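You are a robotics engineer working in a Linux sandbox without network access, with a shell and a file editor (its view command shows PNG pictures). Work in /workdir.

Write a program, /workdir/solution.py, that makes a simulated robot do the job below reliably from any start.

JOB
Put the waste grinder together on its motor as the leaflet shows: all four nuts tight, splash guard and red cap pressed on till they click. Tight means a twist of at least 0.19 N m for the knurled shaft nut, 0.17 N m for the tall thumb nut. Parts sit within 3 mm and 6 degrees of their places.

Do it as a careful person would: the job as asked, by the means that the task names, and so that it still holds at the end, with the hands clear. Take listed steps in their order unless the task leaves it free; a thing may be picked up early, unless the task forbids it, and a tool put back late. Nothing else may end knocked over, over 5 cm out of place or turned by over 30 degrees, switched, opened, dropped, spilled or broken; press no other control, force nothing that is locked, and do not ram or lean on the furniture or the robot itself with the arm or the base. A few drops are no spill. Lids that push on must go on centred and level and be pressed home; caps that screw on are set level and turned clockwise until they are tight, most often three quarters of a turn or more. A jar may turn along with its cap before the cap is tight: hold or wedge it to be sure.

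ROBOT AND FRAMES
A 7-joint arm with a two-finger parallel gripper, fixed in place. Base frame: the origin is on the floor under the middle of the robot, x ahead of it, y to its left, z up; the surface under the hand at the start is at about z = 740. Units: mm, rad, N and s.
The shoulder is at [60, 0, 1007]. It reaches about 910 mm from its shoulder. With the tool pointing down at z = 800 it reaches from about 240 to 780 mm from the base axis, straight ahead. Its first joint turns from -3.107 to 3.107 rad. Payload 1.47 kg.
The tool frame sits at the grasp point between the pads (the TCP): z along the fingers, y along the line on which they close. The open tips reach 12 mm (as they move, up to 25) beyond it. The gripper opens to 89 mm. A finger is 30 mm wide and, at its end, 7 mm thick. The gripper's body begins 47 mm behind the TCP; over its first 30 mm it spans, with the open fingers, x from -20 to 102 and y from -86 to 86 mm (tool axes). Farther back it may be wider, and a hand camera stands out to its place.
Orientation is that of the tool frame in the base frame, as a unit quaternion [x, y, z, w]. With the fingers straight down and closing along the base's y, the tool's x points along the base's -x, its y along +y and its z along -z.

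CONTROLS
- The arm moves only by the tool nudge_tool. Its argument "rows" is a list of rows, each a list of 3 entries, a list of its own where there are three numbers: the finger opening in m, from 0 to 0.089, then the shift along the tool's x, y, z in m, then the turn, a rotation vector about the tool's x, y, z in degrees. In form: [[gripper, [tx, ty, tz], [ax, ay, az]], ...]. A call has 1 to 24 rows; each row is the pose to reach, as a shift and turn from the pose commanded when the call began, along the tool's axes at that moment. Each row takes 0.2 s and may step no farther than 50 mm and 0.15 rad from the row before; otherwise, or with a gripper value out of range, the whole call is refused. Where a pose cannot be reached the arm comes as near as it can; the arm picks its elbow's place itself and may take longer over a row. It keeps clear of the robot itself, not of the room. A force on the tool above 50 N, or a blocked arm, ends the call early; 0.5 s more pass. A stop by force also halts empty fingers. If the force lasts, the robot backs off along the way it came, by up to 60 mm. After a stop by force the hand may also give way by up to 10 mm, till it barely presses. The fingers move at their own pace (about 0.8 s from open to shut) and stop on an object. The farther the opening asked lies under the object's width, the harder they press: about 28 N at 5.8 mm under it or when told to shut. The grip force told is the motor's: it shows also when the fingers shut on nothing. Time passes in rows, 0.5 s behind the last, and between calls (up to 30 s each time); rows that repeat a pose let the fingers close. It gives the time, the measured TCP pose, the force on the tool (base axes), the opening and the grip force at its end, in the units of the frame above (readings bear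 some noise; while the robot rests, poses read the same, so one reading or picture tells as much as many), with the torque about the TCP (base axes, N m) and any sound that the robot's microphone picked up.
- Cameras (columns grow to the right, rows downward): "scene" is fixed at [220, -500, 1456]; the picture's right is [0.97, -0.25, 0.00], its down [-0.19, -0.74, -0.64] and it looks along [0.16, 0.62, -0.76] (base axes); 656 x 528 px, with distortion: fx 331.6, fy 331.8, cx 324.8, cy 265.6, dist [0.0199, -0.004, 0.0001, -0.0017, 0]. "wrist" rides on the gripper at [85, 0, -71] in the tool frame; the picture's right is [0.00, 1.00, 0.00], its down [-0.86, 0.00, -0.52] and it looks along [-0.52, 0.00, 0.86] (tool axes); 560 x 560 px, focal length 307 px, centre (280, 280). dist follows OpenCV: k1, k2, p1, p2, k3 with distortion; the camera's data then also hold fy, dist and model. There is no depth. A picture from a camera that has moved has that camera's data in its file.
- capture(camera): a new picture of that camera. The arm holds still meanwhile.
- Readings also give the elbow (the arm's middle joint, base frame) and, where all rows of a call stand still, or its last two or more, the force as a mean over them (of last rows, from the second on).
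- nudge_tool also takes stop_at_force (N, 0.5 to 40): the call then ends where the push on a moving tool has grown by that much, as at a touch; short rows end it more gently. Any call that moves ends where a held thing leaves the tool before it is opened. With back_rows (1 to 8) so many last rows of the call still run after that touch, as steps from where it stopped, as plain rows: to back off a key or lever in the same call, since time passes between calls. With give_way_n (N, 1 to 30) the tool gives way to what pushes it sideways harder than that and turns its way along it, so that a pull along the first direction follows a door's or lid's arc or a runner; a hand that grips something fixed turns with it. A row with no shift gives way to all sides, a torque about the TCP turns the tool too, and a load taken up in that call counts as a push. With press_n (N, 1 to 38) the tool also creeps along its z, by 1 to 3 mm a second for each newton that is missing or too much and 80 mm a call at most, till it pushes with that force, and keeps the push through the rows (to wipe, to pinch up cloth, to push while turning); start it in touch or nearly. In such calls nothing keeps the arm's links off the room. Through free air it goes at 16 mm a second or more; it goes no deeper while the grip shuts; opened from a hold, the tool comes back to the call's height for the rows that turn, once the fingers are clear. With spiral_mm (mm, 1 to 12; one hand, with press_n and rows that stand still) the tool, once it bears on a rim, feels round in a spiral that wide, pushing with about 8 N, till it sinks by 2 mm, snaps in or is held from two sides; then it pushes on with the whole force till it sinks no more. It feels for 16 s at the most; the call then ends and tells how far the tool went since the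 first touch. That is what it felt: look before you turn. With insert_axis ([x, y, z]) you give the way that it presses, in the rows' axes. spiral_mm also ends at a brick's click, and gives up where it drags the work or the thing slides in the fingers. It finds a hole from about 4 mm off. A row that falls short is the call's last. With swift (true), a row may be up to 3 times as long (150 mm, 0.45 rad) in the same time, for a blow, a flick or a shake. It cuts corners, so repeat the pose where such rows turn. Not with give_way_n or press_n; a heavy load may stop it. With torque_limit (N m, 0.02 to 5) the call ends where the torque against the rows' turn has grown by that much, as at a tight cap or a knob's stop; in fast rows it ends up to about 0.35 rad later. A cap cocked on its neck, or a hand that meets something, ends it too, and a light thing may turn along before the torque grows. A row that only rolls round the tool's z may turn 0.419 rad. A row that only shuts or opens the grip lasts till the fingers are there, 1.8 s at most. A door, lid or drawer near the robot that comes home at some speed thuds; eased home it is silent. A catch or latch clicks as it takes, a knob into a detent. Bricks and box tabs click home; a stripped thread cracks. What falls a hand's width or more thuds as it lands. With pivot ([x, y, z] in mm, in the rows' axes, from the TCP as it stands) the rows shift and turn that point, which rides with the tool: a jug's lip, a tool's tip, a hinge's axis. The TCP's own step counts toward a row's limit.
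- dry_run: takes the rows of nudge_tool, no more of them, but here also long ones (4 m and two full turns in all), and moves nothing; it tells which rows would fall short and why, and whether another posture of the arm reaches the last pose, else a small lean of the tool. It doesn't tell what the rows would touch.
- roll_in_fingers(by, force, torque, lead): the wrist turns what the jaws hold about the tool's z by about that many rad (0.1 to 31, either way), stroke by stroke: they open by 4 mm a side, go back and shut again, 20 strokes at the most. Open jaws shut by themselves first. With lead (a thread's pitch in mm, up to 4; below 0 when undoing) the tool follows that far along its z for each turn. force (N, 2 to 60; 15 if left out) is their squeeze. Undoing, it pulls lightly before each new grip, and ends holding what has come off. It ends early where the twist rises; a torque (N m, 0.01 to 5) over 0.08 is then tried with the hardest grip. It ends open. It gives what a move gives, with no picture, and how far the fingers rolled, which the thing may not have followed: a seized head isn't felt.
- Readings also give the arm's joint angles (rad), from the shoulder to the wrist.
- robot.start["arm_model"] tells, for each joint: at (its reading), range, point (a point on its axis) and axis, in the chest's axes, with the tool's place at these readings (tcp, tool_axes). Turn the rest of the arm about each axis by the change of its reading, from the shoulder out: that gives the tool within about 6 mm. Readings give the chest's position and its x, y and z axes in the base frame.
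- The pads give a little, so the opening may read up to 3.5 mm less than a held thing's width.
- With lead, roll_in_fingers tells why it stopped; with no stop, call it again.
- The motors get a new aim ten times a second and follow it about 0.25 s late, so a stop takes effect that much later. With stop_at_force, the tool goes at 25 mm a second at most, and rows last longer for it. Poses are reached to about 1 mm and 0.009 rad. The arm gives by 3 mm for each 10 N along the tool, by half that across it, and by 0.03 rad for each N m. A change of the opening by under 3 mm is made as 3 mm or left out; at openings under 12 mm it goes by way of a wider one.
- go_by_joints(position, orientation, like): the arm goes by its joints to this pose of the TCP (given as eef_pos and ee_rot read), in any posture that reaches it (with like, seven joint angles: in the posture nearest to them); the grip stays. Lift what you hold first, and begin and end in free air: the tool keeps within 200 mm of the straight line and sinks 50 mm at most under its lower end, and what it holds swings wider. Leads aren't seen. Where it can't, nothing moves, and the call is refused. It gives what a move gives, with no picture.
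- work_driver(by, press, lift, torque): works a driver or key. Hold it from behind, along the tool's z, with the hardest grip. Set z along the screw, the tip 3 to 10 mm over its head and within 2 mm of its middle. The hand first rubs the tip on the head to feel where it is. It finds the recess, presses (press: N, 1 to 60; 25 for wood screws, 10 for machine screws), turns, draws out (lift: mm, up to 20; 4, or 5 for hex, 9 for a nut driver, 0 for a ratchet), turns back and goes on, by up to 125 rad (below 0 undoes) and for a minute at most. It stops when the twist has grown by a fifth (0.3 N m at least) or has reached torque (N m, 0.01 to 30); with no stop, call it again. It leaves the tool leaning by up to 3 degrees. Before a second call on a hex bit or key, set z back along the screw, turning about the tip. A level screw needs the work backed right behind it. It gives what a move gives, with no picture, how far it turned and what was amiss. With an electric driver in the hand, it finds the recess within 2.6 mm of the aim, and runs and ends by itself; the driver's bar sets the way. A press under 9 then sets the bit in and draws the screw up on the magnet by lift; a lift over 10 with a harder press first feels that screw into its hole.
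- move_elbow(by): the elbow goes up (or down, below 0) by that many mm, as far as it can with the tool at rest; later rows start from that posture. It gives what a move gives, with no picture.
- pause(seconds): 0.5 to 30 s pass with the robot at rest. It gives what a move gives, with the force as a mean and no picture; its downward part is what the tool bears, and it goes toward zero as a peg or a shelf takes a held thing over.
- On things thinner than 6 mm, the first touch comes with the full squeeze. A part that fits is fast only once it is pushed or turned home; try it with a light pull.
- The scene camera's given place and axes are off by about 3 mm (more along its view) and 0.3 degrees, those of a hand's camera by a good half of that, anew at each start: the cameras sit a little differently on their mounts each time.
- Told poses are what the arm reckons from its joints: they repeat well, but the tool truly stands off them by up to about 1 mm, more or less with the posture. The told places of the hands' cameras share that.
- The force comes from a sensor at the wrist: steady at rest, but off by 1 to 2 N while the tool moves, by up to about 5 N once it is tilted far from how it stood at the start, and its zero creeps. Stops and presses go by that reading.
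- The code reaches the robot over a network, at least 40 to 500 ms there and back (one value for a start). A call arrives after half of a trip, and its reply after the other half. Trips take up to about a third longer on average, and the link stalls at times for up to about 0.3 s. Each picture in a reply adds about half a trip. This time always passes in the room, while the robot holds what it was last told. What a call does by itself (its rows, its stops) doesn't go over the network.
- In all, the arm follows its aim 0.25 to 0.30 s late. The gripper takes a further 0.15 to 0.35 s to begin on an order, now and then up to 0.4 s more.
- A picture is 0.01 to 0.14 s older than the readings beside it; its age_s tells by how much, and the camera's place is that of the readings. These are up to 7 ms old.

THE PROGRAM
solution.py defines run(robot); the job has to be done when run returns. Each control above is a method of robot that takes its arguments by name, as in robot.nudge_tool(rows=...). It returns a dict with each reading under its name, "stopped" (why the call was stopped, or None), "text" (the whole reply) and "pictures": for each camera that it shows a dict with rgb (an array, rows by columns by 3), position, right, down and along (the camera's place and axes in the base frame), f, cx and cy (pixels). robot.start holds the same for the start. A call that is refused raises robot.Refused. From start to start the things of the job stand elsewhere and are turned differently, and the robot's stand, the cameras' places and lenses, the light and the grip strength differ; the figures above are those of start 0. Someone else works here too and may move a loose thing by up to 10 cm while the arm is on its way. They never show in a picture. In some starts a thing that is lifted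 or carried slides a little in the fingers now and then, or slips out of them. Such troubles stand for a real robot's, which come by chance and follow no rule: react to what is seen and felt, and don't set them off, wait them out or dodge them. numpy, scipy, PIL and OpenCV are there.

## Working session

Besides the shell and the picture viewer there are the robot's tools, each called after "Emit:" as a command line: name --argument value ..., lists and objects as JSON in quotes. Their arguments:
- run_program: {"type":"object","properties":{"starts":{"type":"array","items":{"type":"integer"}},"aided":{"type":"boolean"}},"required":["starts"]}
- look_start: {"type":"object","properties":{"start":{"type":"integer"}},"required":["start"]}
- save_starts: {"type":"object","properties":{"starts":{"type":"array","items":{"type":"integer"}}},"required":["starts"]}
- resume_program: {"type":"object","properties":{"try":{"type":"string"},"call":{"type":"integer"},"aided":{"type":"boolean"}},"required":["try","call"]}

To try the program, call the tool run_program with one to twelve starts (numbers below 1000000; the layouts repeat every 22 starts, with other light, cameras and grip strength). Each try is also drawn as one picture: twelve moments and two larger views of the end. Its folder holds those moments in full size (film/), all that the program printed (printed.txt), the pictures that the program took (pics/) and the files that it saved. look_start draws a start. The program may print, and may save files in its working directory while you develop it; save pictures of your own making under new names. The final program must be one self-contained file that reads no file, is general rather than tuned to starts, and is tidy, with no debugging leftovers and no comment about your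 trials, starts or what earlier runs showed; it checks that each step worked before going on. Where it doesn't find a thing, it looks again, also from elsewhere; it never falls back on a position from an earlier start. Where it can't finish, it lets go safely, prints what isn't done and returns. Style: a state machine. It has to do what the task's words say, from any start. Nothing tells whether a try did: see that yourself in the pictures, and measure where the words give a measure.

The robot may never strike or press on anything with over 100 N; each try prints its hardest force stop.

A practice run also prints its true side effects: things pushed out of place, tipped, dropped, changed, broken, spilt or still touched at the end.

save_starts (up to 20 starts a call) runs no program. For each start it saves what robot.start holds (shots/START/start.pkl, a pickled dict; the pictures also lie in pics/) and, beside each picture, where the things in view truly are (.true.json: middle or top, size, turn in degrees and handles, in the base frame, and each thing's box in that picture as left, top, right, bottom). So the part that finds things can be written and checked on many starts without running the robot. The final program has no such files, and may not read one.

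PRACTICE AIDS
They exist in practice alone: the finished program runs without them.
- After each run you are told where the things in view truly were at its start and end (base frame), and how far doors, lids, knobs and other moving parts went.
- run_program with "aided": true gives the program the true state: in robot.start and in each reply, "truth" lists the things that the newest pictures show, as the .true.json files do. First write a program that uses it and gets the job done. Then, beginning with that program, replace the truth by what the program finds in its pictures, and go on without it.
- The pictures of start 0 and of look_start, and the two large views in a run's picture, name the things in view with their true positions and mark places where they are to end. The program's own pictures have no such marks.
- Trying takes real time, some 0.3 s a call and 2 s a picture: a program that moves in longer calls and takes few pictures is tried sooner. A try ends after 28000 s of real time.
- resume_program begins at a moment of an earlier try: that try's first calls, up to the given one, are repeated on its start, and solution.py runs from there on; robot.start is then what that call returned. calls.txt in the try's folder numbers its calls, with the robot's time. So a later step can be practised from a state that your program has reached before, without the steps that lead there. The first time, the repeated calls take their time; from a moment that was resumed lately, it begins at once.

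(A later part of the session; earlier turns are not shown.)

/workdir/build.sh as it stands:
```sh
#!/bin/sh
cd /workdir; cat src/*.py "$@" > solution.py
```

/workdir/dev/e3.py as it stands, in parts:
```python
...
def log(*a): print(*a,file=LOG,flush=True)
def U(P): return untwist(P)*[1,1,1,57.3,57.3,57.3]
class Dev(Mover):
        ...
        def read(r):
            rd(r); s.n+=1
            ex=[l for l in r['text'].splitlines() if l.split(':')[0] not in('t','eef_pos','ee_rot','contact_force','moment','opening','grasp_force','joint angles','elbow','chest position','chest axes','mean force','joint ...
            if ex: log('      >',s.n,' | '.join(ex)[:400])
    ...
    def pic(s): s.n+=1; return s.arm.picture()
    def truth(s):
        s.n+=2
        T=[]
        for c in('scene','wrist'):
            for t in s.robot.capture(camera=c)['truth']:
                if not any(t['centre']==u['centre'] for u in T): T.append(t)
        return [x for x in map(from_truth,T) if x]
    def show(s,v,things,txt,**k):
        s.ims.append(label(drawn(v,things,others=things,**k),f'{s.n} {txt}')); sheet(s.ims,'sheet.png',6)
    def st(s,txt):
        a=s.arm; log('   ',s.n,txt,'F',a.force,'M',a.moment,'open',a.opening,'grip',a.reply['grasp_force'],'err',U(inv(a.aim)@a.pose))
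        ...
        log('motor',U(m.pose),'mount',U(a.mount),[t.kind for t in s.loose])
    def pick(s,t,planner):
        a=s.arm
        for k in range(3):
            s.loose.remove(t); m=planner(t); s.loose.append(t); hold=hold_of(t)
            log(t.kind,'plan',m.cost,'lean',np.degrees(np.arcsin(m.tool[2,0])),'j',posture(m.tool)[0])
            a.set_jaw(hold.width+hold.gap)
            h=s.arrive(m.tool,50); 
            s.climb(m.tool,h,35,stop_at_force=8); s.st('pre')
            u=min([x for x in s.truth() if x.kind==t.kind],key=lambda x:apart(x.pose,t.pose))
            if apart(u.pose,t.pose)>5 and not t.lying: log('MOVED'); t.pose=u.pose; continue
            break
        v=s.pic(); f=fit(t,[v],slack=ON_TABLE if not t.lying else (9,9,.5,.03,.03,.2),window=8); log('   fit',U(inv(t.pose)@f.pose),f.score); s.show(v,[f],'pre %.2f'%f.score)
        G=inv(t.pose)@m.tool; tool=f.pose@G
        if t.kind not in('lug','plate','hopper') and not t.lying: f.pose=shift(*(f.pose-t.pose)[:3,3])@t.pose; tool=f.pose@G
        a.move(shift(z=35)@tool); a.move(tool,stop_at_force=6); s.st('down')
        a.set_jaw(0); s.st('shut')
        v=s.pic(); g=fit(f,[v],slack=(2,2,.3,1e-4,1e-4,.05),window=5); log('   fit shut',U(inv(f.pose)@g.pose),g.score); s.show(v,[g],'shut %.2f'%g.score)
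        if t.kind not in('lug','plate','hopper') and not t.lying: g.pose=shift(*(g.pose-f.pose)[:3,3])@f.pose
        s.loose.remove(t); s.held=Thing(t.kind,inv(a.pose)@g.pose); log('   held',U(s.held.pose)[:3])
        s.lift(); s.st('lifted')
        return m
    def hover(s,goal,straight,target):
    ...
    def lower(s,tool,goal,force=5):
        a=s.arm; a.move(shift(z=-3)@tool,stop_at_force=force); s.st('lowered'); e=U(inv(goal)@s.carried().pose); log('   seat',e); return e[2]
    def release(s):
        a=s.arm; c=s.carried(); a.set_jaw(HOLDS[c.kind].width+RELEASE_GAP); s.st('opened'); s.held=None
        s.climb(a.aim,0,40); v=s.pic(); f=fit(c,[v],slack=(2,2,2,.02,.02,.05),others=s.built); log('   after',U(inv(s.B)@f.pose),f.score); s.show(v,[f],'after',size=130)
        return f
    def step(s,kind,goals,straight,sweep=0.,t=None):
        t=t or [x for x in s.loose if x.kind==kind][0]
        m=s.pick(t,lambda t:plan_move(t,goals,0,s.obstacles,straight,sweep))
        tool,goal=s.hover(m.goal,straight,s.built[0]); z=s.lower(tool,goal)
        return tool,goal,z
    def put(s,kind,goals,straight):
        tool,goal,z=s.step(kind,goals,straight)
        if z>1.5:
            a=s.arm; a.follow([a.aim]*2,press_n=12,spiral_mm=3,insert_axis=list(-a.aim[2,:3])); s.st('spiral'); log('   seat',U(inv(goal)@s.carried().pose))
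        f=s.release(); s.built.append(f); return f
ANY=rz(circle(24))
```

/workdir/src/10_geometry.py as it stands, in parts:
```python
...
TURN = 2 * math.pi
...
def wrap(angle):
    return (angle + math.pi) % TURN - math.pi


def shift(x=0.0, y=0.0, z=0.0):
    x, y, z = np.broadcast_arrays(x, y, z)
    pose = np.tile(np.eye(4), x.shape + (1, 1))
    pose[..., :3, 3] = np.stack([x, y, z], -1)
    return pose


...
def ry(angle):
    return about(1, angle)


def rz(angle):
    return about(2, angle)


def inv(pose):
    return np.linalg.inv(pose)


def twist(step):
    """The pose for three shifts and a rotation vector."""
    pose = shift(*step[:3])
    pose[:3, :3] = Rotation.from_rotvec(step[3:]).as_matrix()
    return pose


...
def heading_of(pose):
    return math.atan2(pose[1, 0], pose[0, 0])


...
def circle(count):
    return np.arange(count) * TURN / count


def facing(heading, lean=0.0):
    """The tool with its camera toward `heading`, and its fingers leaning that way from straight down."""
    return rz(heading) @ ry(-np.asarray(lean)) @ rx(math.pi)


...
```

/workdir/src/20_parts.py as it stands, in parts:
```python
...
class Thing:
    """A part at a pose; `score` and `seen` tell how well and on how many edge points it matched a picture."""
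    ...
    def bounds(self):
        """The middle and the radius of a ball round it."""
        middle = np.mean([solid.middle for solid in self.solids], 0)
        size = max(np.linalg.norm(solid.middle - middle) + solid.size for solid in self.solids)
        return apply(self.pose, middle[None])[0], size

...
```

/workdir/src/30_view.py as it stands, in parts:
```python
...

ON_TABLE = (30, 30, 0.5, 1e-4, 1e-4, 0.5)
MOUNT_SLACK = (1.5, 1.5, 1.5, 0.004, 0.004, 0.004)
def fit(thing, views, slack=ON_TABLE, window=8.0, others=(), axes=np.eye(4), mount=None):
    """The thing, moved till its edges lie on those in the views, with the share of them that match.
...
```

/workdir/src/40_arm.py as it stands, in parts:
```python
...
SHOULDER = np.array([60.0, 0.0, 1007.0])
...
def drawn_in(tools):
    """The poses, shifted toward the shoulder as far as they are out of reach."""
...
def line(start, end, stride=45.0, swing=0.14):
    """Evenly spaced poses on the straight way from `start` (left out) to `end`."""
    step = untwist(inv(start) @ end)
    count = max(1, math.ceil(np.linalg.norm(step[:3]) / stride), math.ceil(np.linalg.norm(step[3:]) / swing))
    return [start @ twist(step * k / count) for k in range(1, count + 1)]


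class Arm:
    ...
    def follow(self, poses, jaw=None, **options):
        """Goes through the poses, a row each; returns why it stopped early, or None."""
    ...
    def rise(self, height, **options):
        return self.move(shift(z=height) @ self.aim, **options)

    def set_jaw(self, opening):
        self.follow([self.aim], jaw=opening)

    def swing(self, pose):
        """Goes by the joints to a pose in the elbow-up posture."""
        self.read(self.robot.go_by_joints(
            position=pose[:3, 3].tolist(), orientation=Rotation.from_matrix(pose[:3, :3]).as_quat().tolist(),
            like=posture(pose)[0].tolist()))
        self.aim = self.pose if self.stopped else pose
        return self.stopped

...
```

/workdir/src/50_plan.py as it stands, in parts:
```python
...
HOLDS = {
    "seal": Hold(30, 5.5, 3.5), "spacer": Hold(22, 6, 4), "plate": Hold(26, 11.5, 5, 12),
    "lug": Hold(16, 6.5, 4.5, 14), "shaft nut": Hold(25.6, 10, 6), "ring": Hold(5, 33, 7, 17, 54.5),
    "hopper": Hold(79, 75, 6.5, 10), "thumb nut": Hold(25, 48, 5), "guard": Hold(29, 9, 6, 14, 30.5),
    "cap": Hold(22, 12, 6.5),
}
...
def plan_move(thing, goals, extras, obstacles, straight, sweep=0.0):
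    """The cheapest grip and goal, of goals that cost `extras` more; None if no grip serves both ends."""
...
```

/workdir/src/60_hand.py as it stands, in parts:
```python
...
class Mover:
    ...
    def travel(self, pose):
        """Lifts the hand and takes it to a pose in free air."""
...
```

View /workdir/runs/012_start0/sheet.png

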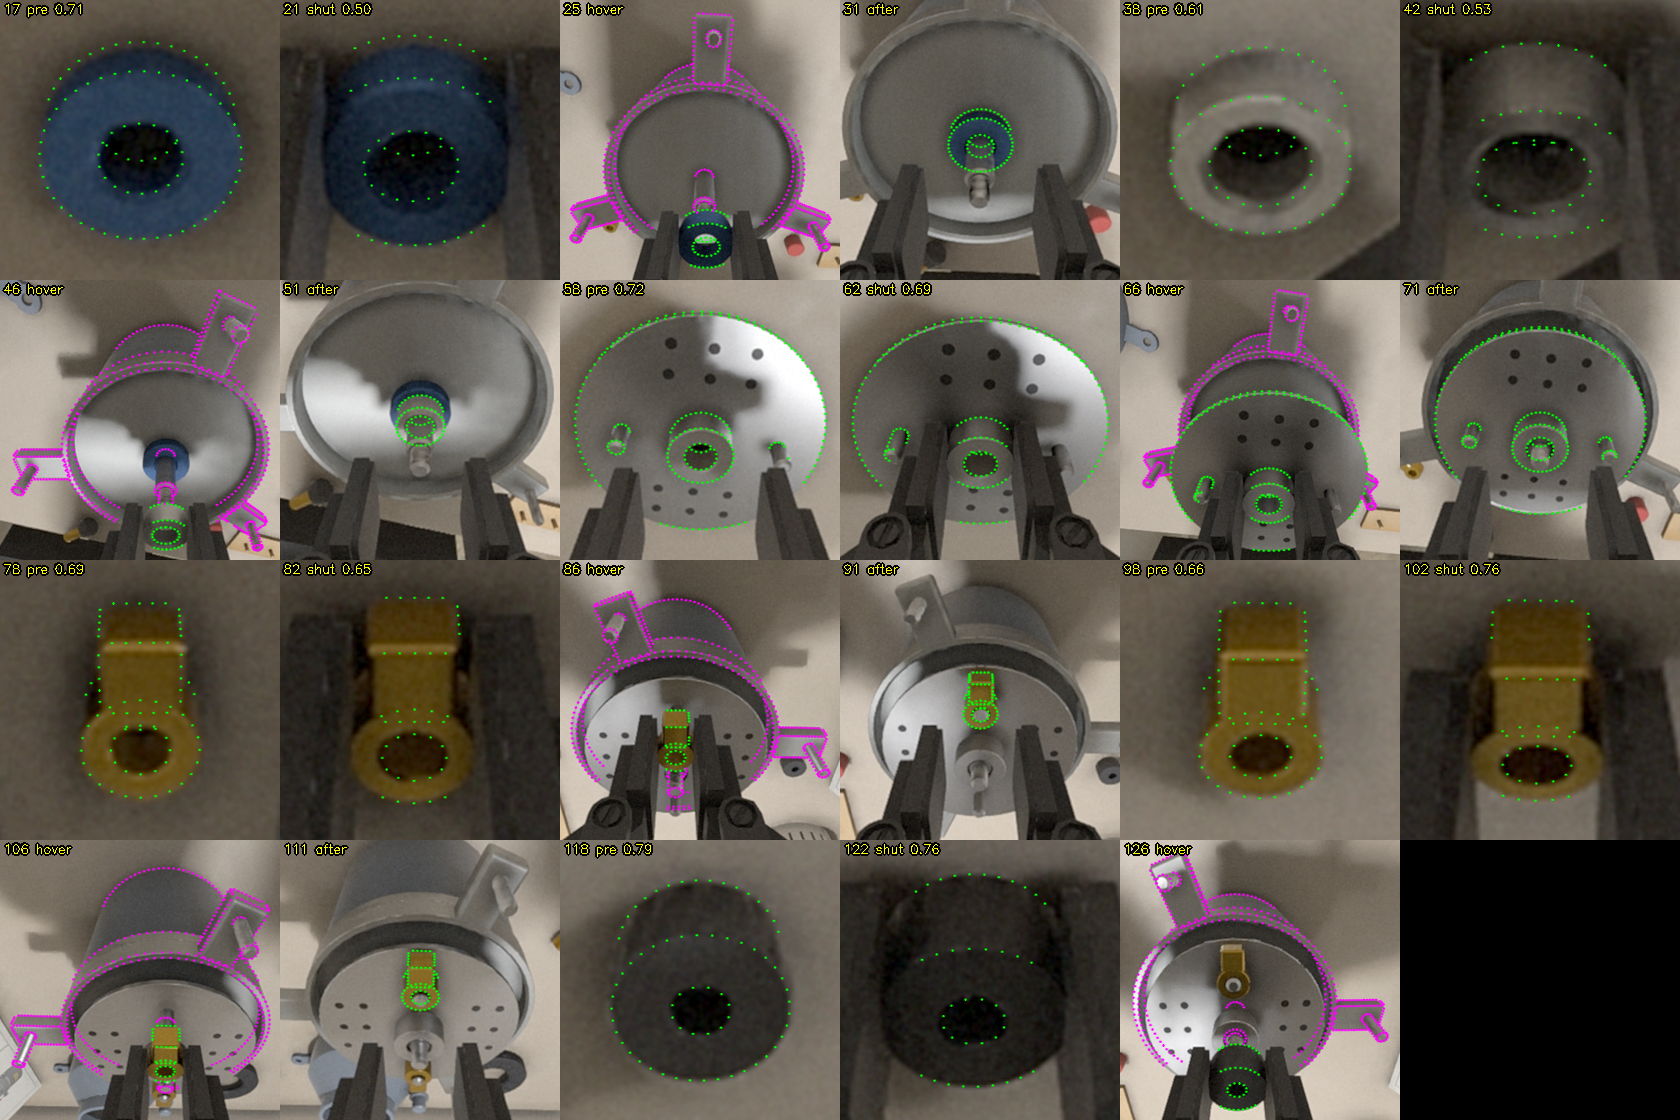

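```bash
cd /workdir && tail -3 runs/012_start0/calls.txt | cut -c1-200; cat > dev/r2.py <<'E'
def run(robot):
    d=Dev(robot); a=d.arm; a.jaw=0
    C=shift(*(a.pose@shift(0.08,-.66,29.8))[:3,3]); z0=a.pose[2,3]
    a.read(robot.pause(seconds=.5)); log(a.joints)
    for k in range(14):
        T=a.aim
        a.follow([C@rz(-.3*i)@inv(C)@T for i in range(1,8)],press_n=3,torque_limit=.3,insert_axis=list(-a.aim[2,:3])); d.st('turn dz %.2f j7 %.2f'%(a.pose[2,3]-z0,a.joints[6]))
        if a.stopped and 'torque' in a.stopped: break
        a.set_jaw(34); T=shift(0,0,a.pose[2,3]-T[2,3])@T
        a.follow(line(a.aim,T,swing=.3)); a.set_jaw(0)
    d.truth()
E
./build.sh dev/aid.py dev/e3.py dev/r2.py
```

```text
126 189.4 s capture
127 190.5 s nudge_tool
128 192.0 s nudge_tool
```

Emit:
resume_program --try "012_start0" --call 128 --aided true

```text
start 0: the program ran to its end; ended at 296 s after 59 calls; force stops 0; side effects: sd nut is still touched; picture: runs/013_start0/film.png
truly, at the start (base frame, mm): shaft seal middle [294.0, 265.0, 744.0], turned -108.0 degrees; shaft spacer middle [276.0, -207.0, 745.0], turned -5.0 degrees; spinning plate middle [449.0, -269.0, 748.0], turned 83.0 degrees; swivel lug middle [370.0, 162.0, 746.0], turned 48.0 degrees; swivel lug middle [423.0, -143.0, 746.0], turned -17.0 degrees; grind ring middle [672.0, -250.0, 760.0], turned 107.0 degrees; grinder hopper middle [560.0, 254.0, 781.0], turned -87.0 degrees; knurled shaft nut middle [632.0, -73.0, 748.0], turned 90.0 degrees; tall thumb nut middle [276.0, 98.0, 750.0], turned -141.0 degrees; tall thumb nut middle [332.0, -300.0, 751.0], turned -174.0 degrees; tall thumb nut middle [363.0, 53.0, 751.0], turned 147.0 degrees; splash guard middle [395.0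, 275.0, 748.0], turned 111.0 degrees; inlet cap middle [349.0, -70.0, 749.0], turned 41.0 degrees; grinder motor middle [507.0, 50.0, 814.0], turned -90.0 degrees; nut holder middle [328.0, -175.0, 751.0], turned -90.0 degrees
truly, at the end (base frame, mm): spinning plate middle [494.0, 51.0, 870.0], turned 89.0 degrees; swivel lug middle [494.0, 89.0, 870.0], turned 90.0 degrees; swivel lug middle [493.0, 14.0, 870.0], turned -92.0 degrees; grind ring middle [672.0, -250.0, 760.0], turned 107.0 degrees; grinder hopper middle [560.0, 254.0, 781.0], turned -87.0 degrees; knurled shaft nut middle [495.0, 51.0, 890.0], turned 7.0 degrees; tall thumb nut middle [276.0, 98.0, 750.0], turned -141.0 degrees; tall thumb nut middle [332.0, -300.0, 751.0], turned -174.0 degrees; tall thumb nut middle [363.0, 53.0, 751.0], turned 147.0 degrees; splash guard middle [395.0, 275.0, 748.0], turned 111.0 degrees; inlet cap middle [349.0, -70.0, 749.0], turned 41.0 degrees; grinder motor middle [509.0, 51.0, 814.0], turned -92.0 degrees; leaflet middle [776.0, 97.0, 873.0], turned -88.0 degrees; nut holder middle [328.0, -175.0, 751.0], turned -90.0 degrees; resin cartridge middle [573.0, -365.0, 795.0], turned -90.0 degrees; inlet elbow middle [455.0, -370.0, 755.0], turned -90.0 degrees
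```

```bash
cd /workdir && cat runs/013_start0/log.txt | cut -c1-200
```

```text
[-0.02 -0.05  0.13  2.25  0.01  0.94 -1.45]
    2 turn dz -2.70 j7 0.64 F [-0.7 -0.2  2.8] M [-0.01  0.12  0.02] open 25.2 grip 28.4 err [ 0.  0.  0. -0.  0.  0.]
    6 turn dz -5.10 j7 0.65 F [-0.5 -0.2  2.8] M [0.02 0.09 0.02] open 25.2 grip 27.8 err [ 0. -0.  0. -0. -0. -0.]
    10 turn dz -7.50 j7 0.64 F [-2.4  1.7  2.7] M [0.02 0.1  0.  ] open 25.2 grip 27.6 err [-0. -0.  0.  0. -0.  0.]
    14 turn dz -8.80 j7 0.65 F [-1.8  2.4  2.9] M [0.09 0.29 0.02] open 25.2 grip 27.3 err [-0.  0.  0.  0.  0.  0.]
    18 turn dz -9.30 j7 0.66 F [-3.3  2.   2. ] M [0.16 0.28 0.01] open 25.2 grip 28.2 err [-0.  0. -0. -0.  0.  0.]
    22 turn dz -10.40 j7 0.64 F [-6.2  4.8  1.4] M [0.37 0.27 0.01] open 25.2 grip 27.6 err [-0.  0. -0. -0.  0. -0.]
    26 turn dz -10.20 j7 0.64 F [-11.1   7.4   1.6] M [0.27 0.28 0.01] open 25.2 grip 28.4 err [-0. -0.  0. -0. -0. -0.]
    30 turn dz -8.40 j7 0.65 F [-11.9   8.4   1.2] M [0.25 0.5  0.01] open 25.2 grip 27.8 err [ 0.  0. -0.  0. -0.  0.]
    34 turn dz -6.10 j7 0.66 F [-11.1   7.8   2.2] M [0.08 0.47 0.03] open 25.2 grip 28.1 err [ 0. -0.  0. -0.  0.  0.]
    38 turn dz -6.00 j7 0.65 F [-11.    8.9   1.2] M [ 0.18  0.47 -0.02] open 25.2 grip 28.3 err [-0. -0.  0. -0. -0. -0.]
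    42 turn dz -3.80 j7 0.65 F [-9.8  8.6  1.7] M [0.09 0.39 0.01] open 25.2 grip 27.7 err [ 0. -0. -0. -0.  0.  0.]
    46 turn dz -2.20 j7 0.65 F [-9.3  8.2  1.1] M [0.06 0.39 0.01] open 25.2 grip 27.8 err [ 0. -0. -0. -0.  0.  0.]
    50 turn dz 0.10 j7 0.65 F [-9.2  8.6  1.1] M [0.22 0.35 0.01] open 25.2 grip 27.4 err [-0.  0.  0. -0.  0. -0.]
    54 turn dz 1.50 j7 0.65 F [-9.4  8.6  2.5] M [0.09 0.35 0.02] open 25.2 grip 27.9 err [ 0.  0.  0. -0. -0. -0.]
```

```bash
cd /workdir && cat > dev/r2.py <<'E'
def run(robot):
    d=Dev(robot); a=d.arm; a.jaw=0
    z0=a.pose[2,3]
    def nut():
        t=[t for t in robot.capture(camera='wrist')['truth'] if 'knurled' in t['name'] or 'motor' in t['name'] or 'plate' in t['name']]
        log('    ',[(x['centre'],x['yaw'],x['tilt']) for x in t])
    nut()
    for k in range(9):
        a.read(robot.roll_in_fingers(by=6.28,force=15,lead=1.25,torque=.3)); d.st('turn dz %.2f j7 %.2f t %.1f'%(a.pose[2,3]-z0,a.joints[6],a.reply['t'])); nut()
        if a.stopped: break
    log(a.reply['text'][:900])
E
./build.sh dev/aid.py dev/e3.py dev/r2.py
```

```text
(no output)
```

Emit:
resume_program --try "012_start0" --call 128 --aided true

```text
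start 0: the program ran to its end; ended at 389 s after 15 calls; force stops 0; side effects: none; picture: runs/014_start0/film.png
truly, at the start (base frame, mm): shaft seal middle [294.0, 265.0, 744.0], turned -108.0 degrees; shaft spacer middle [276.0, -207.0, 745.0], turned -5.0 degrees; spinning plate middle [449.0, -269.0, 748.0], turned 83.0 degrees; swivel lug middle [370.0, 162.0, 746.0], turned 48.0 degrees; swivel lug middle [423.0, -143.0, 746.0], turned -17.0 degrees; grind ring middle [672.0, -250.0, 760.0], turned 107.0 degrees; grinder hopper middle [560.0, 254.0, 781.0], turned -87.0 degrees; knurled shaft nut middle [632.0, -73.0, 748.0], turned 90.0 degrees; tall thumb nut middle [276.0, 98.0, 750.0], turned -141.0 degrees; tall thumb nut middle [332.0, -300.0, 751.0], turned -174.0 degrees; tall thumb nut middle [363.0, 53.0, 751.0], turned 147.0 degrees; splash guard middle [395.0, 275.0, 748.0], turned 111.0 degrees; inlet cap middle [349.0, -70.0, 749.0], turned 41.0 degrees; grinder motor middle [507.0, 50.0, 814.0], turned -90.0 degrees; nut holder middle [328.0, -175.0, 751.0], turned -90.0 degrees
truly, at the end (base frame, mm): spinning plate middle [493.0, 50.0, 870.0], turned 91.0 degrees; swivel lug middle [493.0, 87.0, 870.0], turned 91.0 degrees; swivel lug middle [494.0, 13.0, 870.0], turned -89.0 degrees; grind ring middle [672.0, -250.0, 760.0], turned 107.0 degrees; grinder hopper middle [560.0, 254.0, 781.0], turned -87.0 degrees; knurled shaft nut middle [493.0, 50.0, 886.0], turned -29.0 degrees; tall thumb nut middle [276.0, 98.0, 750.0], turned -141.0 degrees; tall thumb nut middle [332.0, -300.0, 751.0], turned -174.0 degrees; tall thumb nut middle [363.0, 53.0, 751.0], turned 147.0 degrees; splash guard middle [395.0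, 275.0, 748.0], turned 111.0 degrees; inlet cap middle [349.0, -70.0, 749.0], turned 41.0 degrees; grinder motor middle [507.0, 50.0, 814.0], turned -90.0 degrees; leaflet middle [776.0, 97.0, 873.0], turned -88.0 degrees; nut holder middle [328.0, -175.0, 751.0], turned -90.0 degrees; resin cartridge middle [573.0, -365.0, 795.0], turned -90.0 degrees; inlet elbow middle [455.0, -370.0, 755.0], turned -90.0 degrees
```

```bash
cd /workdir && cat runs/014_start0/log.txt | cut -c1-260
```

```text
     [([493.0, 50.0, 870.0], 91.0, 0), ([494.0, 51.0, 896.0], -135.0, 0), ([507.0, 50.0, 814.0], -90.0, 0)]
      > 1 fingers rolled: 6.283 | strokes: 3
    1 turn dz -1.00 j7 1.69 t 211.6 F [ 0.4 -0.1  0.4] M [ 0.02  0.06 -0.01] open 38.4 grip 0.0 err [ -0.61  -0.9    1.    -0.63   0.13 179.69]
     [([493.0, 50.0, 870.0], 91.0, 0), ([493.0, 50.0, 893.0], -135.0, 0), ([507.0, 50.0, 814.0], -90.0, 0)]
      > 2 fingers rolled: 6.283 | strokes: 3
    2 turn dz -2.20 j7 1.70 t 240.2 F [ 0.6 -0.1  0.3] M [ 0.03  0.08 -0.01] open 38.4 grip 0.0 err [ -0.51  -0.9    2.2   -1.27   0.01 180.01]
     [([493.0, 50.0, 870.0], 91.0, 0), ([493.0, 50.0, 892.0], -135.0, 0), ([507.0, 50.0, 814.0], -90.0, 0)]
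      > 3 fingers rolled: 6.283 | strokes: 3
    3 turn dz -3.40 j7 1.70 t 268.7 F [ 0.3 -0.1  0.1] M [ 0.    0.04 -0.01] open 38.4 grip 0.0 err [ -0.51  -0.71   3.4   -1.28  -1.27 179.84]
     [([493.0, 50.0, 870.0], 91.0, 0), ([493.0, 50.0, 890.0], -135.0, 0), ([507.0, 50.0, 814.0], -90.0, 0)]
      > 4 fingers rolled: 6.283 | strokes: 3
    4 turn dz -5.10 j7 1.70 t 297.8 F [ 0.7 -0.3  0.2] M [ 0.05  0.09 -0.01] open 38.4 grip 0.1 err [  0.09  -0.72   5.1   -1.02  -2.03 179.67]
     [([493.0, 50.0, 870.0], 91.0, 0), ([493.0, 50.0, 889.0], -135.0, 0), ([507.0, 50.0, 814.0], -90.0, 0)]
      > 5 fingers rolled: 6.283 | strokes: 3
    5 turn dz -6.70 j7 1.70 t 326.2 F [ 0.6 -0.1  0. ] M [ 0.01  0.1  -0.01] open 38.4 grip 0.1 err [ -0.2   -0.42   6.7   -1.28  -2.53 179.34]
     [([493.0, 50.0, 870.0], 91.0, 0), ([493.0, 50.0, 888.0], -135.0, 0), ([507.0, 50.0, 814.0], -90.0, 0)]
      > 6 fingers rolled: 6.283 | strokes: 3
    6 turn dz -7.90 j7 1.69 t 354.5 F [ 0.9 -0.2  0. ] M [ 0.03  0.12 -0.01] open 38.4 grip 0.0 err [ -1.11  -0.61   7.9   -1.53  -3.29 179.16]
     [([493.0, 50.0, 870.0], 91.0, 0), ([493.0, 50.0, 887.0], -135.0, 0), ([507.0, 50.0, 814.0], -90.0, 0)]
      > 7 fingers rolled: 4.049 | strokes: 4 | stopped: the twist at the wrist rose to the torque asked for
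    7 turn dz -8.80 j7 -0.15 t 388.9 F [ 0.7 -0.1  0. ] M [ 0.02  0.11 -0.02] open 38.4 grip 0.1 err [ 0.2  -0.33  8.8   1.35 -2.2  73.75]
     [([493.0, 50.0, 870.0], 91.0, 0), ([493.0, 50.0, 886.0], -29.0, 0), ([507.0, 50.0, 814.0], -90.0, 0)]
t: 388.9
eef_pos: [493.5, 49.9, 907.0]
ee_rot: [0.99, 0.137, -0.019, 0.005]
contact_force: [0.7, -0.1, 0.0]
mean force: [0.79, -0.07, 0.07]
moment: [0.02, 0.11, -0.02]
opening: 38.4
grasp_force: 0.1
joint angles: [0.045, -0.01, 0.075, 2.227, -0.012, 0.962, -0.148]
elbow: [109.0, 6.0, 1301.1]
chest position: [0.1, 0.1, 1007.1]
chest axes: [[1.0, 0.0, 0.0], [0.0, 1.0, 0.0], [0.0, 0.0, 1.0]]
fingers rolled: 4.049
strokes: 4
stopped: the twist at the wrist rose to the torque asked for
```

```bash
cd /workdir && cat > dev/r2.py <<'E'
def run(robot):
    d=Dev(robot); a=d.arm; a.jaw=0
    z0=a.pose[2,3]
    def nut():
        t=[t for t in robot.capture(camera='wrist')['truth'] if 'knurled' in t['name'] or 'motor' in t['name'] or 'plate' in t['name']]
        log('    ',[(x['centre'],x['yaw'],x['tilt']) for x in t])
    C=shift(*(a.pose@shift(0.08,-.66,29.8))[:3,3]); T=shift(z=-.5)@a.pose; a.swing(T)
    def at(ang,done): return shift(z=-1.25*done/TURN)@C@rz(-ang)@inv(C)@T
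    done=0
    for k in range(16):
        a.follow([at(x,done+x) for x in np.linspace(0,3,11)[1:]],torque_limit=.1); d.st('turn dz %.2f j7 %.2f t %.1f'%(a.pose[2,3]-z0,a.joints[6],a.reply['t']))
        if a.stopped: break
        done+=3; a.set_jaw(34); a.follow([at(x,done) for x in np.linspace(3,0,9)[1:]]); a.set_jaw(0)
    nut()
    x0=wrap(heading_of(T)-heading_of(a.pose)); log('x0',x0,done)
    for i in range(1,16):
        a.follow([at(x0+.03*i,done+x0)]*3); log('   ',i,'turned %.3f'%(wrap(heading_of(T)-heading_of(a.pose))-x0),a.moment,a.force)
    nut()
E
./build.sh dev/aid.py dev/e3.py dev/r2.py
```

```text
(no output)
```

Emit:
resume_program --try "012_start0" --call 128 --aided true

```text
start 0: the program ran to its end; ended at 317 s after 71 calls; force stops 0; side effects: sd nut is still touched; picture: runs/015_start0/film.png
truly, at the start (base frame, mm): shaft seal middle [294.0, 265.0, 744.0], turned -108.0 degrees; shaft spacer middle [276.0, -207.0, 745.0], turned -5.0 degrees; spinning plate middle [449.0, -269.0, 748.0], turned 83.0 degrees; swivel lug middle [370.0, 162.0, 746.0], turned 48.0 degrees; swivel lug middle [423.0, -143.0, 746.0], turned -17.0 degrees; grind ring middle [672.0, -250.0, 760.0], turned 107.0 degrees; grinder hopper middle [560.0, 254.0, 781.0], turned -87.0 degrees; knurled shaft nut middle [632.0, -73.0, 748.0], turned 90.0 degrees; tall thumb nut middle [276.0, 98.0, 750.0], turned -141.0 degrees; tall thumb nut middle [332.0, -300.0, 751.0], turned -174.0 degrees; tall thumb nut middle [363.0, 53.0, 751.0], turned 147.0 degrees; splash guard middle [395.0, 275.0, 748.0], turned 111.0 degrees; inlet cap middle [349.0, -70.0, 749.0], turned 41.0 degrees; grinder motor middle [507.0, 50.0, 814.0],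 turned -90.0 degrees; nut holder middle [328.0, -175.0, 751.0], turned -90.0 degrees
truly, at the end (base frame, mm): spinning plate middle [493.0, 50.0, 870.0], turned 84.0 degrees; swivel lug middle [497.0, 87.0, 870.0], turned 84.0 degrees; swivel lug middle [490.0, 13.0, 870.0], turned -95.0 degrees; grind ring middle [672.0, -250.0, 760.0], turned 107.0 degrees; grinder hopper middle [560.0, 254.0, 781.0], turned -87.0 degrees; knurled shaft nut middle [493.0, 50.0, 886.0], turned 41.0 degrees; tall thumb nut middle [276.0, 98.0, 750.0], turned -141.0 degrees; tall thumb nut middle [332.0, -300.0, 751.0], turned -174.0 degrees; tall thumb nut middle [363.0, 53.0, 751.0], turned 147.0 degrees; splash guard middle [395.0, 275.0, 748.0], turned 111.0 degrees; inlet cap middle [349.0, -70.0, 749.0], turned 41.0 degrees; grinder motor middle [507.0, 50.0, 814.0], turned -90.0 degrees; leaflet middle [776.0, 97.0, 873.0], turned -88.0 degrees; nut holder middle [328.0, -175.0, 751.0], turned -90.0 degrees; resin cartridge middle [573.0, -365.0, 795.0], turned -90.0 degrees; inlet elbow middle [455.0, -370.0, 755.0], turned -90.0 degrees
```

```bash
cd /workdir && cat runs/015_start0/log.txt | cut -c1-220
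```

```text
    2 turn dz -1.10 j7 1.55 t 195.6 F [ 0.3 -0.1  0.1] M [0.01 0.04 0.  ] open 25.2 grip 27.4 err [ 0.12 -0.24  0.   -0.02  0.31  0.08]
    6 turn dz -1.90 j7 1.55 t 203.6 F [-0.2 -2.4  0.6] M [-0.02  0.11  0.  ] open 25.7 grip 28.1 err [ 0.64 -0.37  0.21  0.   -0.01  0.08]
    10 turn dz -2.50 j7 1.55 t 211.3 F [ 0.3 -0.3  0.3] M [-0.01  0.06 -0.01] open 25.9 grip 28.6 err [ 0.63 -0.28  0.21  0.   -0.01  0.08]
    14 turn dz -3.20 j7 1.55 t 219.5 F [ 3.  -1.8  0.5] M [-0.03  0.1   0.01] open 25.7 grip 27.5 err [ 0.52 -0.19  0.31  0.16 -0.    0.41]
    18 turn dz -3.70 j7 1.55 t 227.5 F [ 2.7 -2.   0.3] M [-0.04  0.12  0.01] open 25.2 grip 28.3 err [ 0.93 -0.24  0.22 -0.09  0.06  0.33]
    22 turn dz -4.10 j7 1.55 t 235.2 F [ 2.6 -2.7  0.2] M [0.05 0.11 0.01] open 25.7 grip 27.7 err [ 1.14 -0.31  0.02 -0.16 -0.02  0.33]
    26 turn dz -4.60 j7 1.55 t 243.0 F [ 2.6 -2.2  0.4] M [-0.05  0.11  0.02] open 25.9 grip 27.9 err [ 0.63 -0.27 -0.08 -0.26  0.21  0.08]
    30 turn dz -5.20 j7 1.56 t 251.3 F [ 3.  -2.4  0.2] M [-0.03  0.09  0.01] open 25.7 grip 28.0 err [ 0.72 -0.16 -0.08  0.15  0.16  0.41]
    34 turn dz -5.80 j7 1.55 t 258.9 F [ 3.4 -1.4  0.2] M [-0.01  0.07  0.02] open 25.2 grip 27.9 err [ 1.42 -0.17 -0.07  0.14  0.32  0.25]
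    38 turn dz -6.40 j7 1.56 t 267.2 F [ 2.5 -2.1  0.1] M [0.01 0.12 0.01] open 25.9 grip 27.8 err [ 0.52 -0.19 -0.07 -0.25  0.05  0.41]
    42 turn dz -6.70 j7 1.55 t 274.8 F [ 2.7 -2.3 -0.1] M [0.02 0.08 0.02] open 25.9 grip 27.6 err [ 0.73 -0.26 -0.37  0.08  0.07  0.33]
    46 turn dz -7.10 j7 1.55 t 283.1 F [ 2.5 -2.4  0.3] M [ 0.03  0.09 -0.01] open 25.2 grip 27.9 err [ 0.84 -0.35 -0.56  0.14  0.32  0.08]
    50 turn dz -7.90 j7 1.55 t 290.5 F [ 5.1 -2.7  0. ] M [-0.06  0.19  0.  ] open 25.7 grip 27.6 err [ 1.01 -0.12 -0.36  0.16 -0.    0.41]
      > 54 stopped in row 7: the torque grew by the amount asked; the commanded pose is now the measured one
    54 turn dz -8.30 j7 0.20 t 297.6 F [-0.6  0.   0.4] M [ 0.08  0.15 -0.1 ] open 25.9 grip 27.8 err [-0.  0.  0. -0.  0. -0.]
     [([493.0, 50.0, 870.0], 91.0, 0), ([493.0, 50.0, 886.0], 55.0, 0), ([507.0, 50.0, 814.0], -90.0, 0)]
x0 1.6523394229364916 39
    1 turned 0.020 [0.01 0.09 0.08] [-2.2  0.3  0.8]
    2 turned 0.048 [-0.05  0.17  0.05] [-1.9  0.5  0.7]
    3 turned 0.082 [0.13 0.11 0.06] [-2.   0.1  0.9]
    4 turned 0.106 [0.09 0.21 0.05] [-2.2  0.2  0.8]
    5 turned 0.141 [0.08 0.13 0.1 ] [-2.2  0.   0.9]
    6 turned 0.171 [0.1  0.18 0.12] [ 0.6  0.2 -0.2]
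    7 turned 0.201 [0.01 0.14 0.09] [ 0.7 -0.1 -0.3]
    8 turned 0.225 [0.08 0.11 0.15] [ 0.7  0.  -0.3]
    9 turned 0.260 [0.   0.15 0.15] [ 0.8  0.  -0.1]
    10 turned 0.292 [0.14 0.1  0.07] [ 0.9 -0.6 -0.1]
    11 turned 0.321 [0.03 0.09 0.07] [ 0.8 -0.1 -0.1]
    12 turned 0.348 [0.09 0.09 0.03] [ 0.6 -0.2 -0.2]
    13 turned 0.381 [0.03 0.09 0.09] [ 0.7 -0.6 -0.2]
    14 turned 0.409 [0.08 0.11 0.04] [ 0.6 -0.5  0.3]
    15 turned 0.444 [-0.05  0.11  0.12] [0.6 0.  0. ]
     [([493.0, 50.0, 870.0], 84.0, 0), ([493.0, 50.0, 886.0], 41.0, 0), ([507.0, 50.0, 814.0], -90.0, 0)]
```

```bash
cd /workdir && sed -n '50,56p' runs/015_start0/calls.txt; tail -2 runs/015_start0/calls.txt; cat > dev/r2.py <<'E'
def run(robot):
    d=Dev(robot); a=d.arm; a.jaw=0
    def nut():
        t=[t for t in robot.capture(camera='wrist')['truth'] if 'knurled' in t['name'] or 'motor' in t['name'] or 'plate' in t['name']]
        log('    ',[(x['centre'],x['yaw']) for x in t])
    T=a.pose; nut()
    for tq,rate in [(.15,.1),(.15,.1),(.2,.1),(.2,.1),(.25,.1),(.25,.1),(.3,.1),(.3,.1),(.3,.04),(.3,.2),(.35,.1),(.4,.1),(.5,.1),(.6,.1),(.8,.1)]:
        a.follow([T@rz(rate*i) for i in range(1,int(min(24,1.5/rate)))],torque_limit=tq); log(tq,rate,'turned %.2f'%wrap(heading_of(T)-heading_of(a.pose)),a.moment,a.force); nut()
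        a.set_jaw(34); a.swing(T); a.set_jaw(0)
E
./build.sh dev/aid.py dev/e3.py dev/r2.py
```

```text
50 80.1 s nudge_tool
51 80.1 s capture
52 82.3 s nudge_tool
53 83.2 s nudge_tool
54 85.5 s go_by_joints
55 92.5 s nudge_tool
56 92.5 s capture
198 316.4 s nudge_tool
199 316.4 s capture
```

Emit:
resume_program --try "015_start0" --call 182 --aided true

```text
start 0: the program ran to its end; ended at 391 s after 76 calls; force stops 0; side effects: sd nut is still touched; picture: runs/016_start0/film.png
truly, at the start (base frame, mm): shaft seal middle [294.0, 265.0, 744.0], turned -108.0 degrees; shaft spacer middle [276.0, -207.0, 745.0], turned -5.0 degrees; spinning plate middle [449.0, -269.0, 748.0], turned 83.0 degrees; swivel lug middle [370.0, 162.0, 746.0], turned 48.0 degrees; swivel lug middle [423.0, -143.0, 746.0], turned -17.0 degrees; grind ring middle [672.0, -250.0, 760.0], turned 107.0 degrees; grinder hopper middle [560.0, 254.0, 781.0], turned -87.0 degrees; knurled shaft nut middle [632.0, -73.0, 748.0], turned 90.0 degrees; tall thumb nut middle [276.0, 98.0, 750.0], turned -141.0 degrees; tall thumb nut middle [332.0, -300.0, 751.0], turned -174.0 degrees; tall thumb nut middle [363.0, 53.0, 751.0], turned 147.0 degrees; splash guard middle [395.0, 275.0, 748.0], turned 111.0 degrees; inlet cap middle [349.0, -70.0, 749.0], turned 41.0 degrees; grinder motor middle [507.0, 50.0, 814.0], turned -90.0 degrees; nut holder middle [328.0, -175.0, 751.0], turned -90.0 degrees
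truly, at the end (base frame, mm): spinning plate middle [493.0, 50.0, 870.0], turned 84.0 degrees; swivel lug middle [497.0, 87.0, 870.0], turned 84.0 degrees; swivel lug middle [489.0, 13.0, 870.0], turned -95.0 degrees; grind ring middle [672.0, -250.0, 760.0], turned 107.0 degrees; grinder hopper middle [560.0, 254.0, 781.0], turned -87.0 degrees; knurled shaft nut middle [493.0, 50.0, 886.0], turned 25.0 degrees; tall thumb nut middle [276.0, 98.0, 750.0], turned -141.0 degrees; tall thumb nut middle [332.0, -300.0, 751.0], turned -174.0 degrees; tall thumb nut middle [363.0, 53.0, 751.0], turned 147.0 degrees; splash guard middle [395.0, 275.0, 748.0], turned 111.0 degrees; inlet cap middle [349.0, -70.0, 749.0], turned 41.0 degrees; grinder motor middle [507.0, 50.0, 814.0], turned -90.0 degrees; leaflet middle [776.0, 97.0, 873.0], turned -88.0 degrees; nut holder middle [328.0, -175.0, 751.0], turned -90.0 degrees; resin cartridge middle [573.0, -365.0, 795.0], turned -90.0 degrees; inlet elbow middle [455.0, -370.0, 755.0], turned -90.0 degrees
```

```bash
cd /workdir && cat runs/016_start0/log.txt | cut -c1-170
```

```text
     [([493.0, 50.0, 870.0], 91.0), ([493.0, 50.0, 886.0], 55.0), ([507.0, 50.0, 814.0], -90.0)]
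      > 1 stopped in row 3: the torque grew by the amount asked; the commanded pose is now the measured one
0.15 0.1 turned 0.04 [-0.02  0.13 -0.08] [0.5 0.2 0. ]
     [([493.0, 50.0, 870.0], 91.0), ([493.0, 50.0, 886.0], 52.0), ([507.0, 50.0, 814.0], -90.0)]
      > 5 stopped in row 2: the torque grew by the amount asked; the commanded pose is now the measured one
0.15 0.1 turned 0.04 [ 0.01  0.11 -0.13] [0.7 0.1 0. ]
     [([493.0, 50.0, 870.0], 91.0), ([493.0, 50.0, 886.0], 50.0), ([507.0, 50.0, 814.0], -90.0)]
      > 9 stopped in row 2: the torque grew by the amount asked; the commanded pose is now the measured one
0.2 0.1 turned 0.04 [ 0.    0.1  -0.12] [ 0.7  0.1 -0.1]
     [([493.0, 50.0, 870.0], 91.0), ([493.0, 50.0, 886.0], 43.0), ([507.0, 50.0, 814.0], -90.0)]
      > 13 stopped in row 2: the torque grew by the amount asked; the commanded pose is now the measured one
0.2 0.1 turned 0.03 [ 0.04  0.1  -0.21] [0.6 0.  0.2]
     [([493.0, 50.0, 870.0], 91.0), ([493.0, 50.0, 886.0], 39.0), ([507.0, 50.0, 814.0], -90.0)]
      > 17 stopped in row 2: the torque grew by the amount asked; the commanded pose is now the measured one
0.25 0.1 turned 0.02 [ 0.06  0.06 -0.15] [0.6 0.  0.1]
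     [([493.0, 50.0, 870.0], 91.0), ([493.0, 50.0, 886.0], 38.0), ([507.0, 50.0, 814.0], -90.0)]
      > 21 stopped in row 2: the torque grew by the amount asked; the commanded pose is now the measured one
0.25 0.1 turned 0.05 [ 0.1   0.06 -0.32] [0.7 0.  0.2]
     [([493.0, 50.0, 870.0], 91.0), ([493.0, 50.0, 886.0], 36.0), ([507.0, 50.0, 814.0], -90.0)]
0.3 0.1 turned 1.39 [-0.06  0.03  0.28] [-2.  -2.3  0.5]
     [([493.0, 50.0, 870.0], 90.0), ([493.0, 50.0, 886.0], 33.0), ([507.0, 50.0, 814.0], -90.0)]
      > 29 stopped in row 3: the torque grew by the amount asked; the commanded pose is now the measured one
0.3 0.1 turned 0.16 [ 0.    0.08 -0.27] [ 0.8  0.5 -0.2]
     [([493.0, 50.0, 870.0], 89.0), ([493.0, 50.0, 886.0], 32.0), ([507.0, 50.0, 814.0], -90.0)]
      > 33 stopped in row 5: the torque grew by the amount asked; the commanded pose is now the measured one
0.3 0.04 turned 0.14 [-0.13  0.14 -0.07] [0.  0.2 0.4]
     [([493.0, 50.0, 870.0], 89.0), ([493.0, 50.0, 886.0], 32.0), ([507.0, 50.0, 814.0], -90.0)]
      > 37 stopped in row 3: the torque grew by the amount asked; the commanded pose is now the measured one
0.3 0.2 turned 0.19 [ 0.04  0.13 -0.09] [ 1.3  0.4 -0.1]
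     [([493.0, 50.0, 870.0], 89.0), ([493.0, 50.0, 886.0], 32.0), ([507.0, 50.0, 814.0], -90.0)]
      > 41 stopped in row 4: the torque grew by the amount asked; the commanded pose is now the measured one
0.35 0.1 turned 0.19 [ 0.    0.09 -0.11] [1.  0.4 0. ]
     [([493.0, 50.0, 870.0], 89.0), ([493.0, 50.0, 886.0], 32.0), ([507.0, 50.0, 814.0], -90.0)]
      > 45 stopped in row 3: the torque grew by the amount asked; the commanded pose is now the measured one
0.4 0.1 turned 0.19 [-0.01  0.05 -0.09] [0.7 0.1 0.2]
     [([493.0, 50.0, 870.0], 89.0), ([493.0, 50.0, 886.0], 32.0), ([507.0, 50.0, 814.0], -90.0)]
0.5 0.1 turned 1.39 [-0.05  0.11  0.3 ] [-0.4 -0.5 -0.1]
     [([493.0, 50.0, 870.0], 87.0), ([493.0, 50.0, 886.0], 29.0), ([507.0, 50.0, 814.0], -90.0)]
0.6 0.1 turned 1.39 [-0.03  0.16  0.36] [-3.  -1.8  1.6]
     [([493.0, 50.0, 870.0], 86.0), ([493.0, 50.0, 886.0], 27.0), ([507.0, 50.0, 814.0], -90.0)]
0.8 0.1 turned 1.39 [0.01 0.31 0.34] [-0.3 -1.1  0.3]
     [([493.0, 50.0, 870.0], 84.0), ([493.0, 50.0, 886.0], 26.0), ([507.0, 50.0, 814.0], -90.0)]
```

```bash
cd /workdir
tail -1 runs/016_start0/calls.txt; python3 - <<'E'
p='/workdir/dev/e3.py'; s=open(p).read()
s=s.replace('''    def pick(s,t,planner):''','''    def again(s,opening):
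        a=s.arm; a.set_jaw(opening); a.rise(100); a.set_jaw(89)
        a.swing(shift(420,0,1200)@facing(0,.6))
        T=s.truth(); m=[t for t in T if t.kind=='motor'][0]
        s.loose=[t for t in T if t is not m and t.pose[2,3]<800]; on=[t for t in T if t.pose[2,3]>800]; s.built=[m]+on; s.room=[Thing('room',m.pose)]
        a.mount=twist(np.r_[.13,.13,-.29,np.radians([-.28,.24,.15])])
        s.travel(shift(*m.pose[:2,3],1000)@facing(0)); m=fit(m,[s.pic()],slack=(3,3,.05,1e-4,1e-4,.05),others=on); s.built[0]=m; s.B=m.pose
        log('motor',U(m.pose),[t.kind for t in s.loose],[t.kind for t in on])
    def lying(s,t):
        c=t.bounds[0]*0+(t.pose@shift(z=26.8))[:3,3]; d=c-SHOULDER
        s.travel(drawn_in(shift(c[0],c[1],945)@facing(math.atan2(d[1],d[0])))); v=s.pic()
        F=[fit(Thing(t.kind,shift(*c)@rz(h)@ry(1.433)@shift(z=-26.8)),[v],slack=(9,9,.05,1e-4,1e-4,.3),window=5) for h in circle(16)]
        f=max(F,key=lambda f:f.score); t.pose=f.pose; s.show(v,[f],'lying %.2f'%f.score)
    def screw(s,tool,goal,pitch=1.25):
        a=s.arm; C=shift(*goal[:3,3]); T=shift(z=a.pose[2,3]-tool[2,3]-.5)@tool; z0=a.pose[2,3]
        def at(ang,done): return shift(z=-pitch*done/TURN)@C@rz(-ang)@inv(C)@T
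        lo,hi=max(-1.5,-2.8-a.joints[6]),min(1.5,2.8-a.joints[6]); x=0; done=0; w=HOLDS[s.held.kind].width+9
        for k in range(24):
            a.follow([at(y,done+y-x) for y in np.linspace(x,hi,11)[1:]],torque_limit=.15); s.st('turn dz %.2f done %.1f'%(a.pose[2,3]-z0,done/TURN)) if k%3==0 or a.stopped else 0
            st=a.stopped; done+=(wrap(heading_of(T)-heading_of(a.pose)) if st else hi)-x; a.set_jaw(w); x=lo
            a.swing(at(lo,done)) if st else a.follow([at(y,done) for y in np.linspace(hi,lo,9)[1:]]); a.set_jaw(0)
            if st: break
        a.follow([at(lo+.08*i,done) for i in range(1,14)],torque_limit=.5); s.st('tight %.2f turns'%(done/TURN))
    def pick(s,t,planner):''')
s=s.replace("(9,9,.5,.03,.03,.2)","(9,9,.05,.003,.003,.2)").replace("slack=(2,2,.3,1e-4,1e-4,.05)","slack=(2,2,.03,1e-4,1e-4,.05)")
s=s.replace("and not t.lying: f.pose","and not t.lying: f.pose")
open(p,'w').write(s)
p='/workdir/src/30_view.py'; s=open(p).read()
s=s.replace("ON_TABLE = (30, 30, 0.5,","ON_TABLE = (30, 30, 0.03,")
open(p,'w').write(s)
E
cat > dev/r2.py <<'E'
def run(robot):
    d=Dev(robot); a=d.arm; d.again(36); B=d.B
    d.put('ring',B@shift(z=102)@ANY,50)
    d.put('hopper',(B@shift(z=114))[None],45)
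    log('END1',d.n)
    H=[t for t in d.loose if t.kind=='holder'][0]; d.loose.remove(H); d.loose.append(H)
    t=[x for x in d.loose if x.kind=='thumb nut'][0]; d.lying(t)
    goals=np.concatenate([H.pose@shift(x,0,8.5)@ANY for x in(-42,0,42)])
    m=d.pick(t,lambda t:plan_move(t,goals,0,d.obstacles,22))
    log('place lean',np.degrees(np.arcsin((m.goal@inv(d.held.pose))[2,0])))
    tool,goal=d.hover(m.goal,22,H); z=d.lower(tool,goal); f=d.release(); d.loose.append(f)
    log('END2',d.n)
    tool,goal,z=d.step('thumb nut',B@shift(82,0,119)@ANY,25,.45,t=f); log('END3',d.n)
    d.screw(tool,goal); d.built.append(d.release()); log('END4',d.n); d.truth()
E
./build.sh dev/aid.py dev/e3.py dev/r2.py
```

```text
258 390.5 s nudge_tool
```

Emit:
resume_program --try "016_start0" --call 258 --aided true

```text
start 0: the program crashed; ended at 410 s after 13 calls; force stops 0; side effects: none; picture: runs/017_start0/film.png
truly, at the start (base frame, mm): shaft seal middle [294.0, 265.0, 744.0], turned -108.0 degrees; shaft spacer middle [276.0, -207.0, 745.0], turned -5.0 degrees; spinning plate middle [449.0, -269.0, 748.0], turned 83.0 degrees; swivel lug middle [370.0, 162.0, 746.0], turned 48.0 degrees; swivel lug middle [423.0, -143.0, 746.0], turned -17.0 degrees; grind ring middle [672.0, -250.0, 760.0], turned 107.0 degrees; grinder hopper middle [560.0, 254.0, 781.0], turned -87.0 degrees; knurled shaft nut middle [632.0, -73.0, 748.0], turned 90.0 degrees; tall thumb nut middle [276.0, 98.0, 750.0], turned -141.0 degrees; tall thumb nut middle [332.0, -300.0, 751.0], turned -174.0 degrees; tall thumb nut middle [363.0, 53.0, 751.0], turned 147.0 degrees; splash guard middle [395.0, 275.0, 748.0], turned 111.0 degrees; inlet cap middle [349.0, -70.0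, 749.0], turned 41.0 degrees; grinder motor middle [507.0, 50.0, 814.0], turned -90.0 degrees; nut holder middle [328.0, -175.0, 751.0], turned -90.0 degrees
truly, at the end (base frame, mm): spinning plate middle [493.0, 50.0, 870.0], turned 84.0 degrees; swivel lug middle [497.0, 87.0, 870.0], turned 84.0 degrees; swivel lug middle [489.0, 13.0, 870.0], turned -95.0 degrees; grind ring middle [764.0, -264.0, 760.0], turned 106.0 degrees; grinder hopper middle [560.0, 254.0, 781.0], turned -87.0 degrees; knurled shaft nut middle [493.0, 50.0, 886.0], turned 25.0 degrees; tall thumb nut middle [276.0, 98.0, 750.0], turned -141.0 degrees; tall thumb nut middle [332.0, -300.0, 751.0], turned -174.0 degrees; tall thumb nut middle [363.0, 53.0, 751.0], turned 147.0 degrees; splash guard middle [395.0, 275.0, 748.0], turned 111.0 degrees; inlet cap middle [349.0, -70.0, 749.0], turned 41.0 degrees; resin cartridge middle [573.0, -365.0, 795.0], turned -90.0 degrees; sediment cartridge middle [573.0, -439.0, 795.0], turned -90.0 degrees; inlet elbow middle [455.0, -370.0, 755.0], turned -90.0 degrees; grinder motor middle [507.0, 50.0, 814.0], turned -90.0 degrees; carbon cartridge middle [573.0, -513.0, 795.0], turned -90.0 degrees
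Traceback (most recent call last):
  File "solution.py", line 868, in run
    d.put('ring',B@shift(z=102)@ANY,50)
    ~~~~~^^^^^^^^^^^^^^^^^^^^^^^^^^^^^^
  File "solution.py", line 861, in put
    tool,goal,z=s.step(kind,goals,straight)
                ~~~~~~^^^^^^^^^^^^^^^^^^^^^
  File "solution.py", line 857, in step
    m=s.pick(t,lambda t:plan_move(t,goals,0,s.obstacles,straight,sweep))
  File "solution.py", line 821, in pick
    log(t.kind,'plan',m.cost,'lean',np.degrees(np.arcsin(m.tool[2,0])),'j',posture(m.tool)[0])
                      ^^^^^^
AttributeError: 'NoneType' object has no attribute 'cost'
```

```bash
cd /workdir && cat runs/017_start0/log.txt | sed 's/the force on the tool changed by as much.*/FORCE/' | cut -c1-170
```

```text
motor [493.04  49.63 740.01  -0.     0.    -0.36] ['ring', 'hopper', 'thumb nut', 'thumb nut', 'thumb nut', 'guard', 'cap'] ['plate', 'lug', 'lug', 'shaft nut']
ring plan 7.176403017432125 lean 0.0 j [-0.35  0.68 -0.    1.6  -0.    0.86 -1.14]
    11 pre F [ 0.9 -0.1  0. ] M [0.01 0.12 0.  ] open 21.6 grip 0.1 err [ 0.21  0.55 -0.44  0.11  0.04  0.08]
MOVED
```

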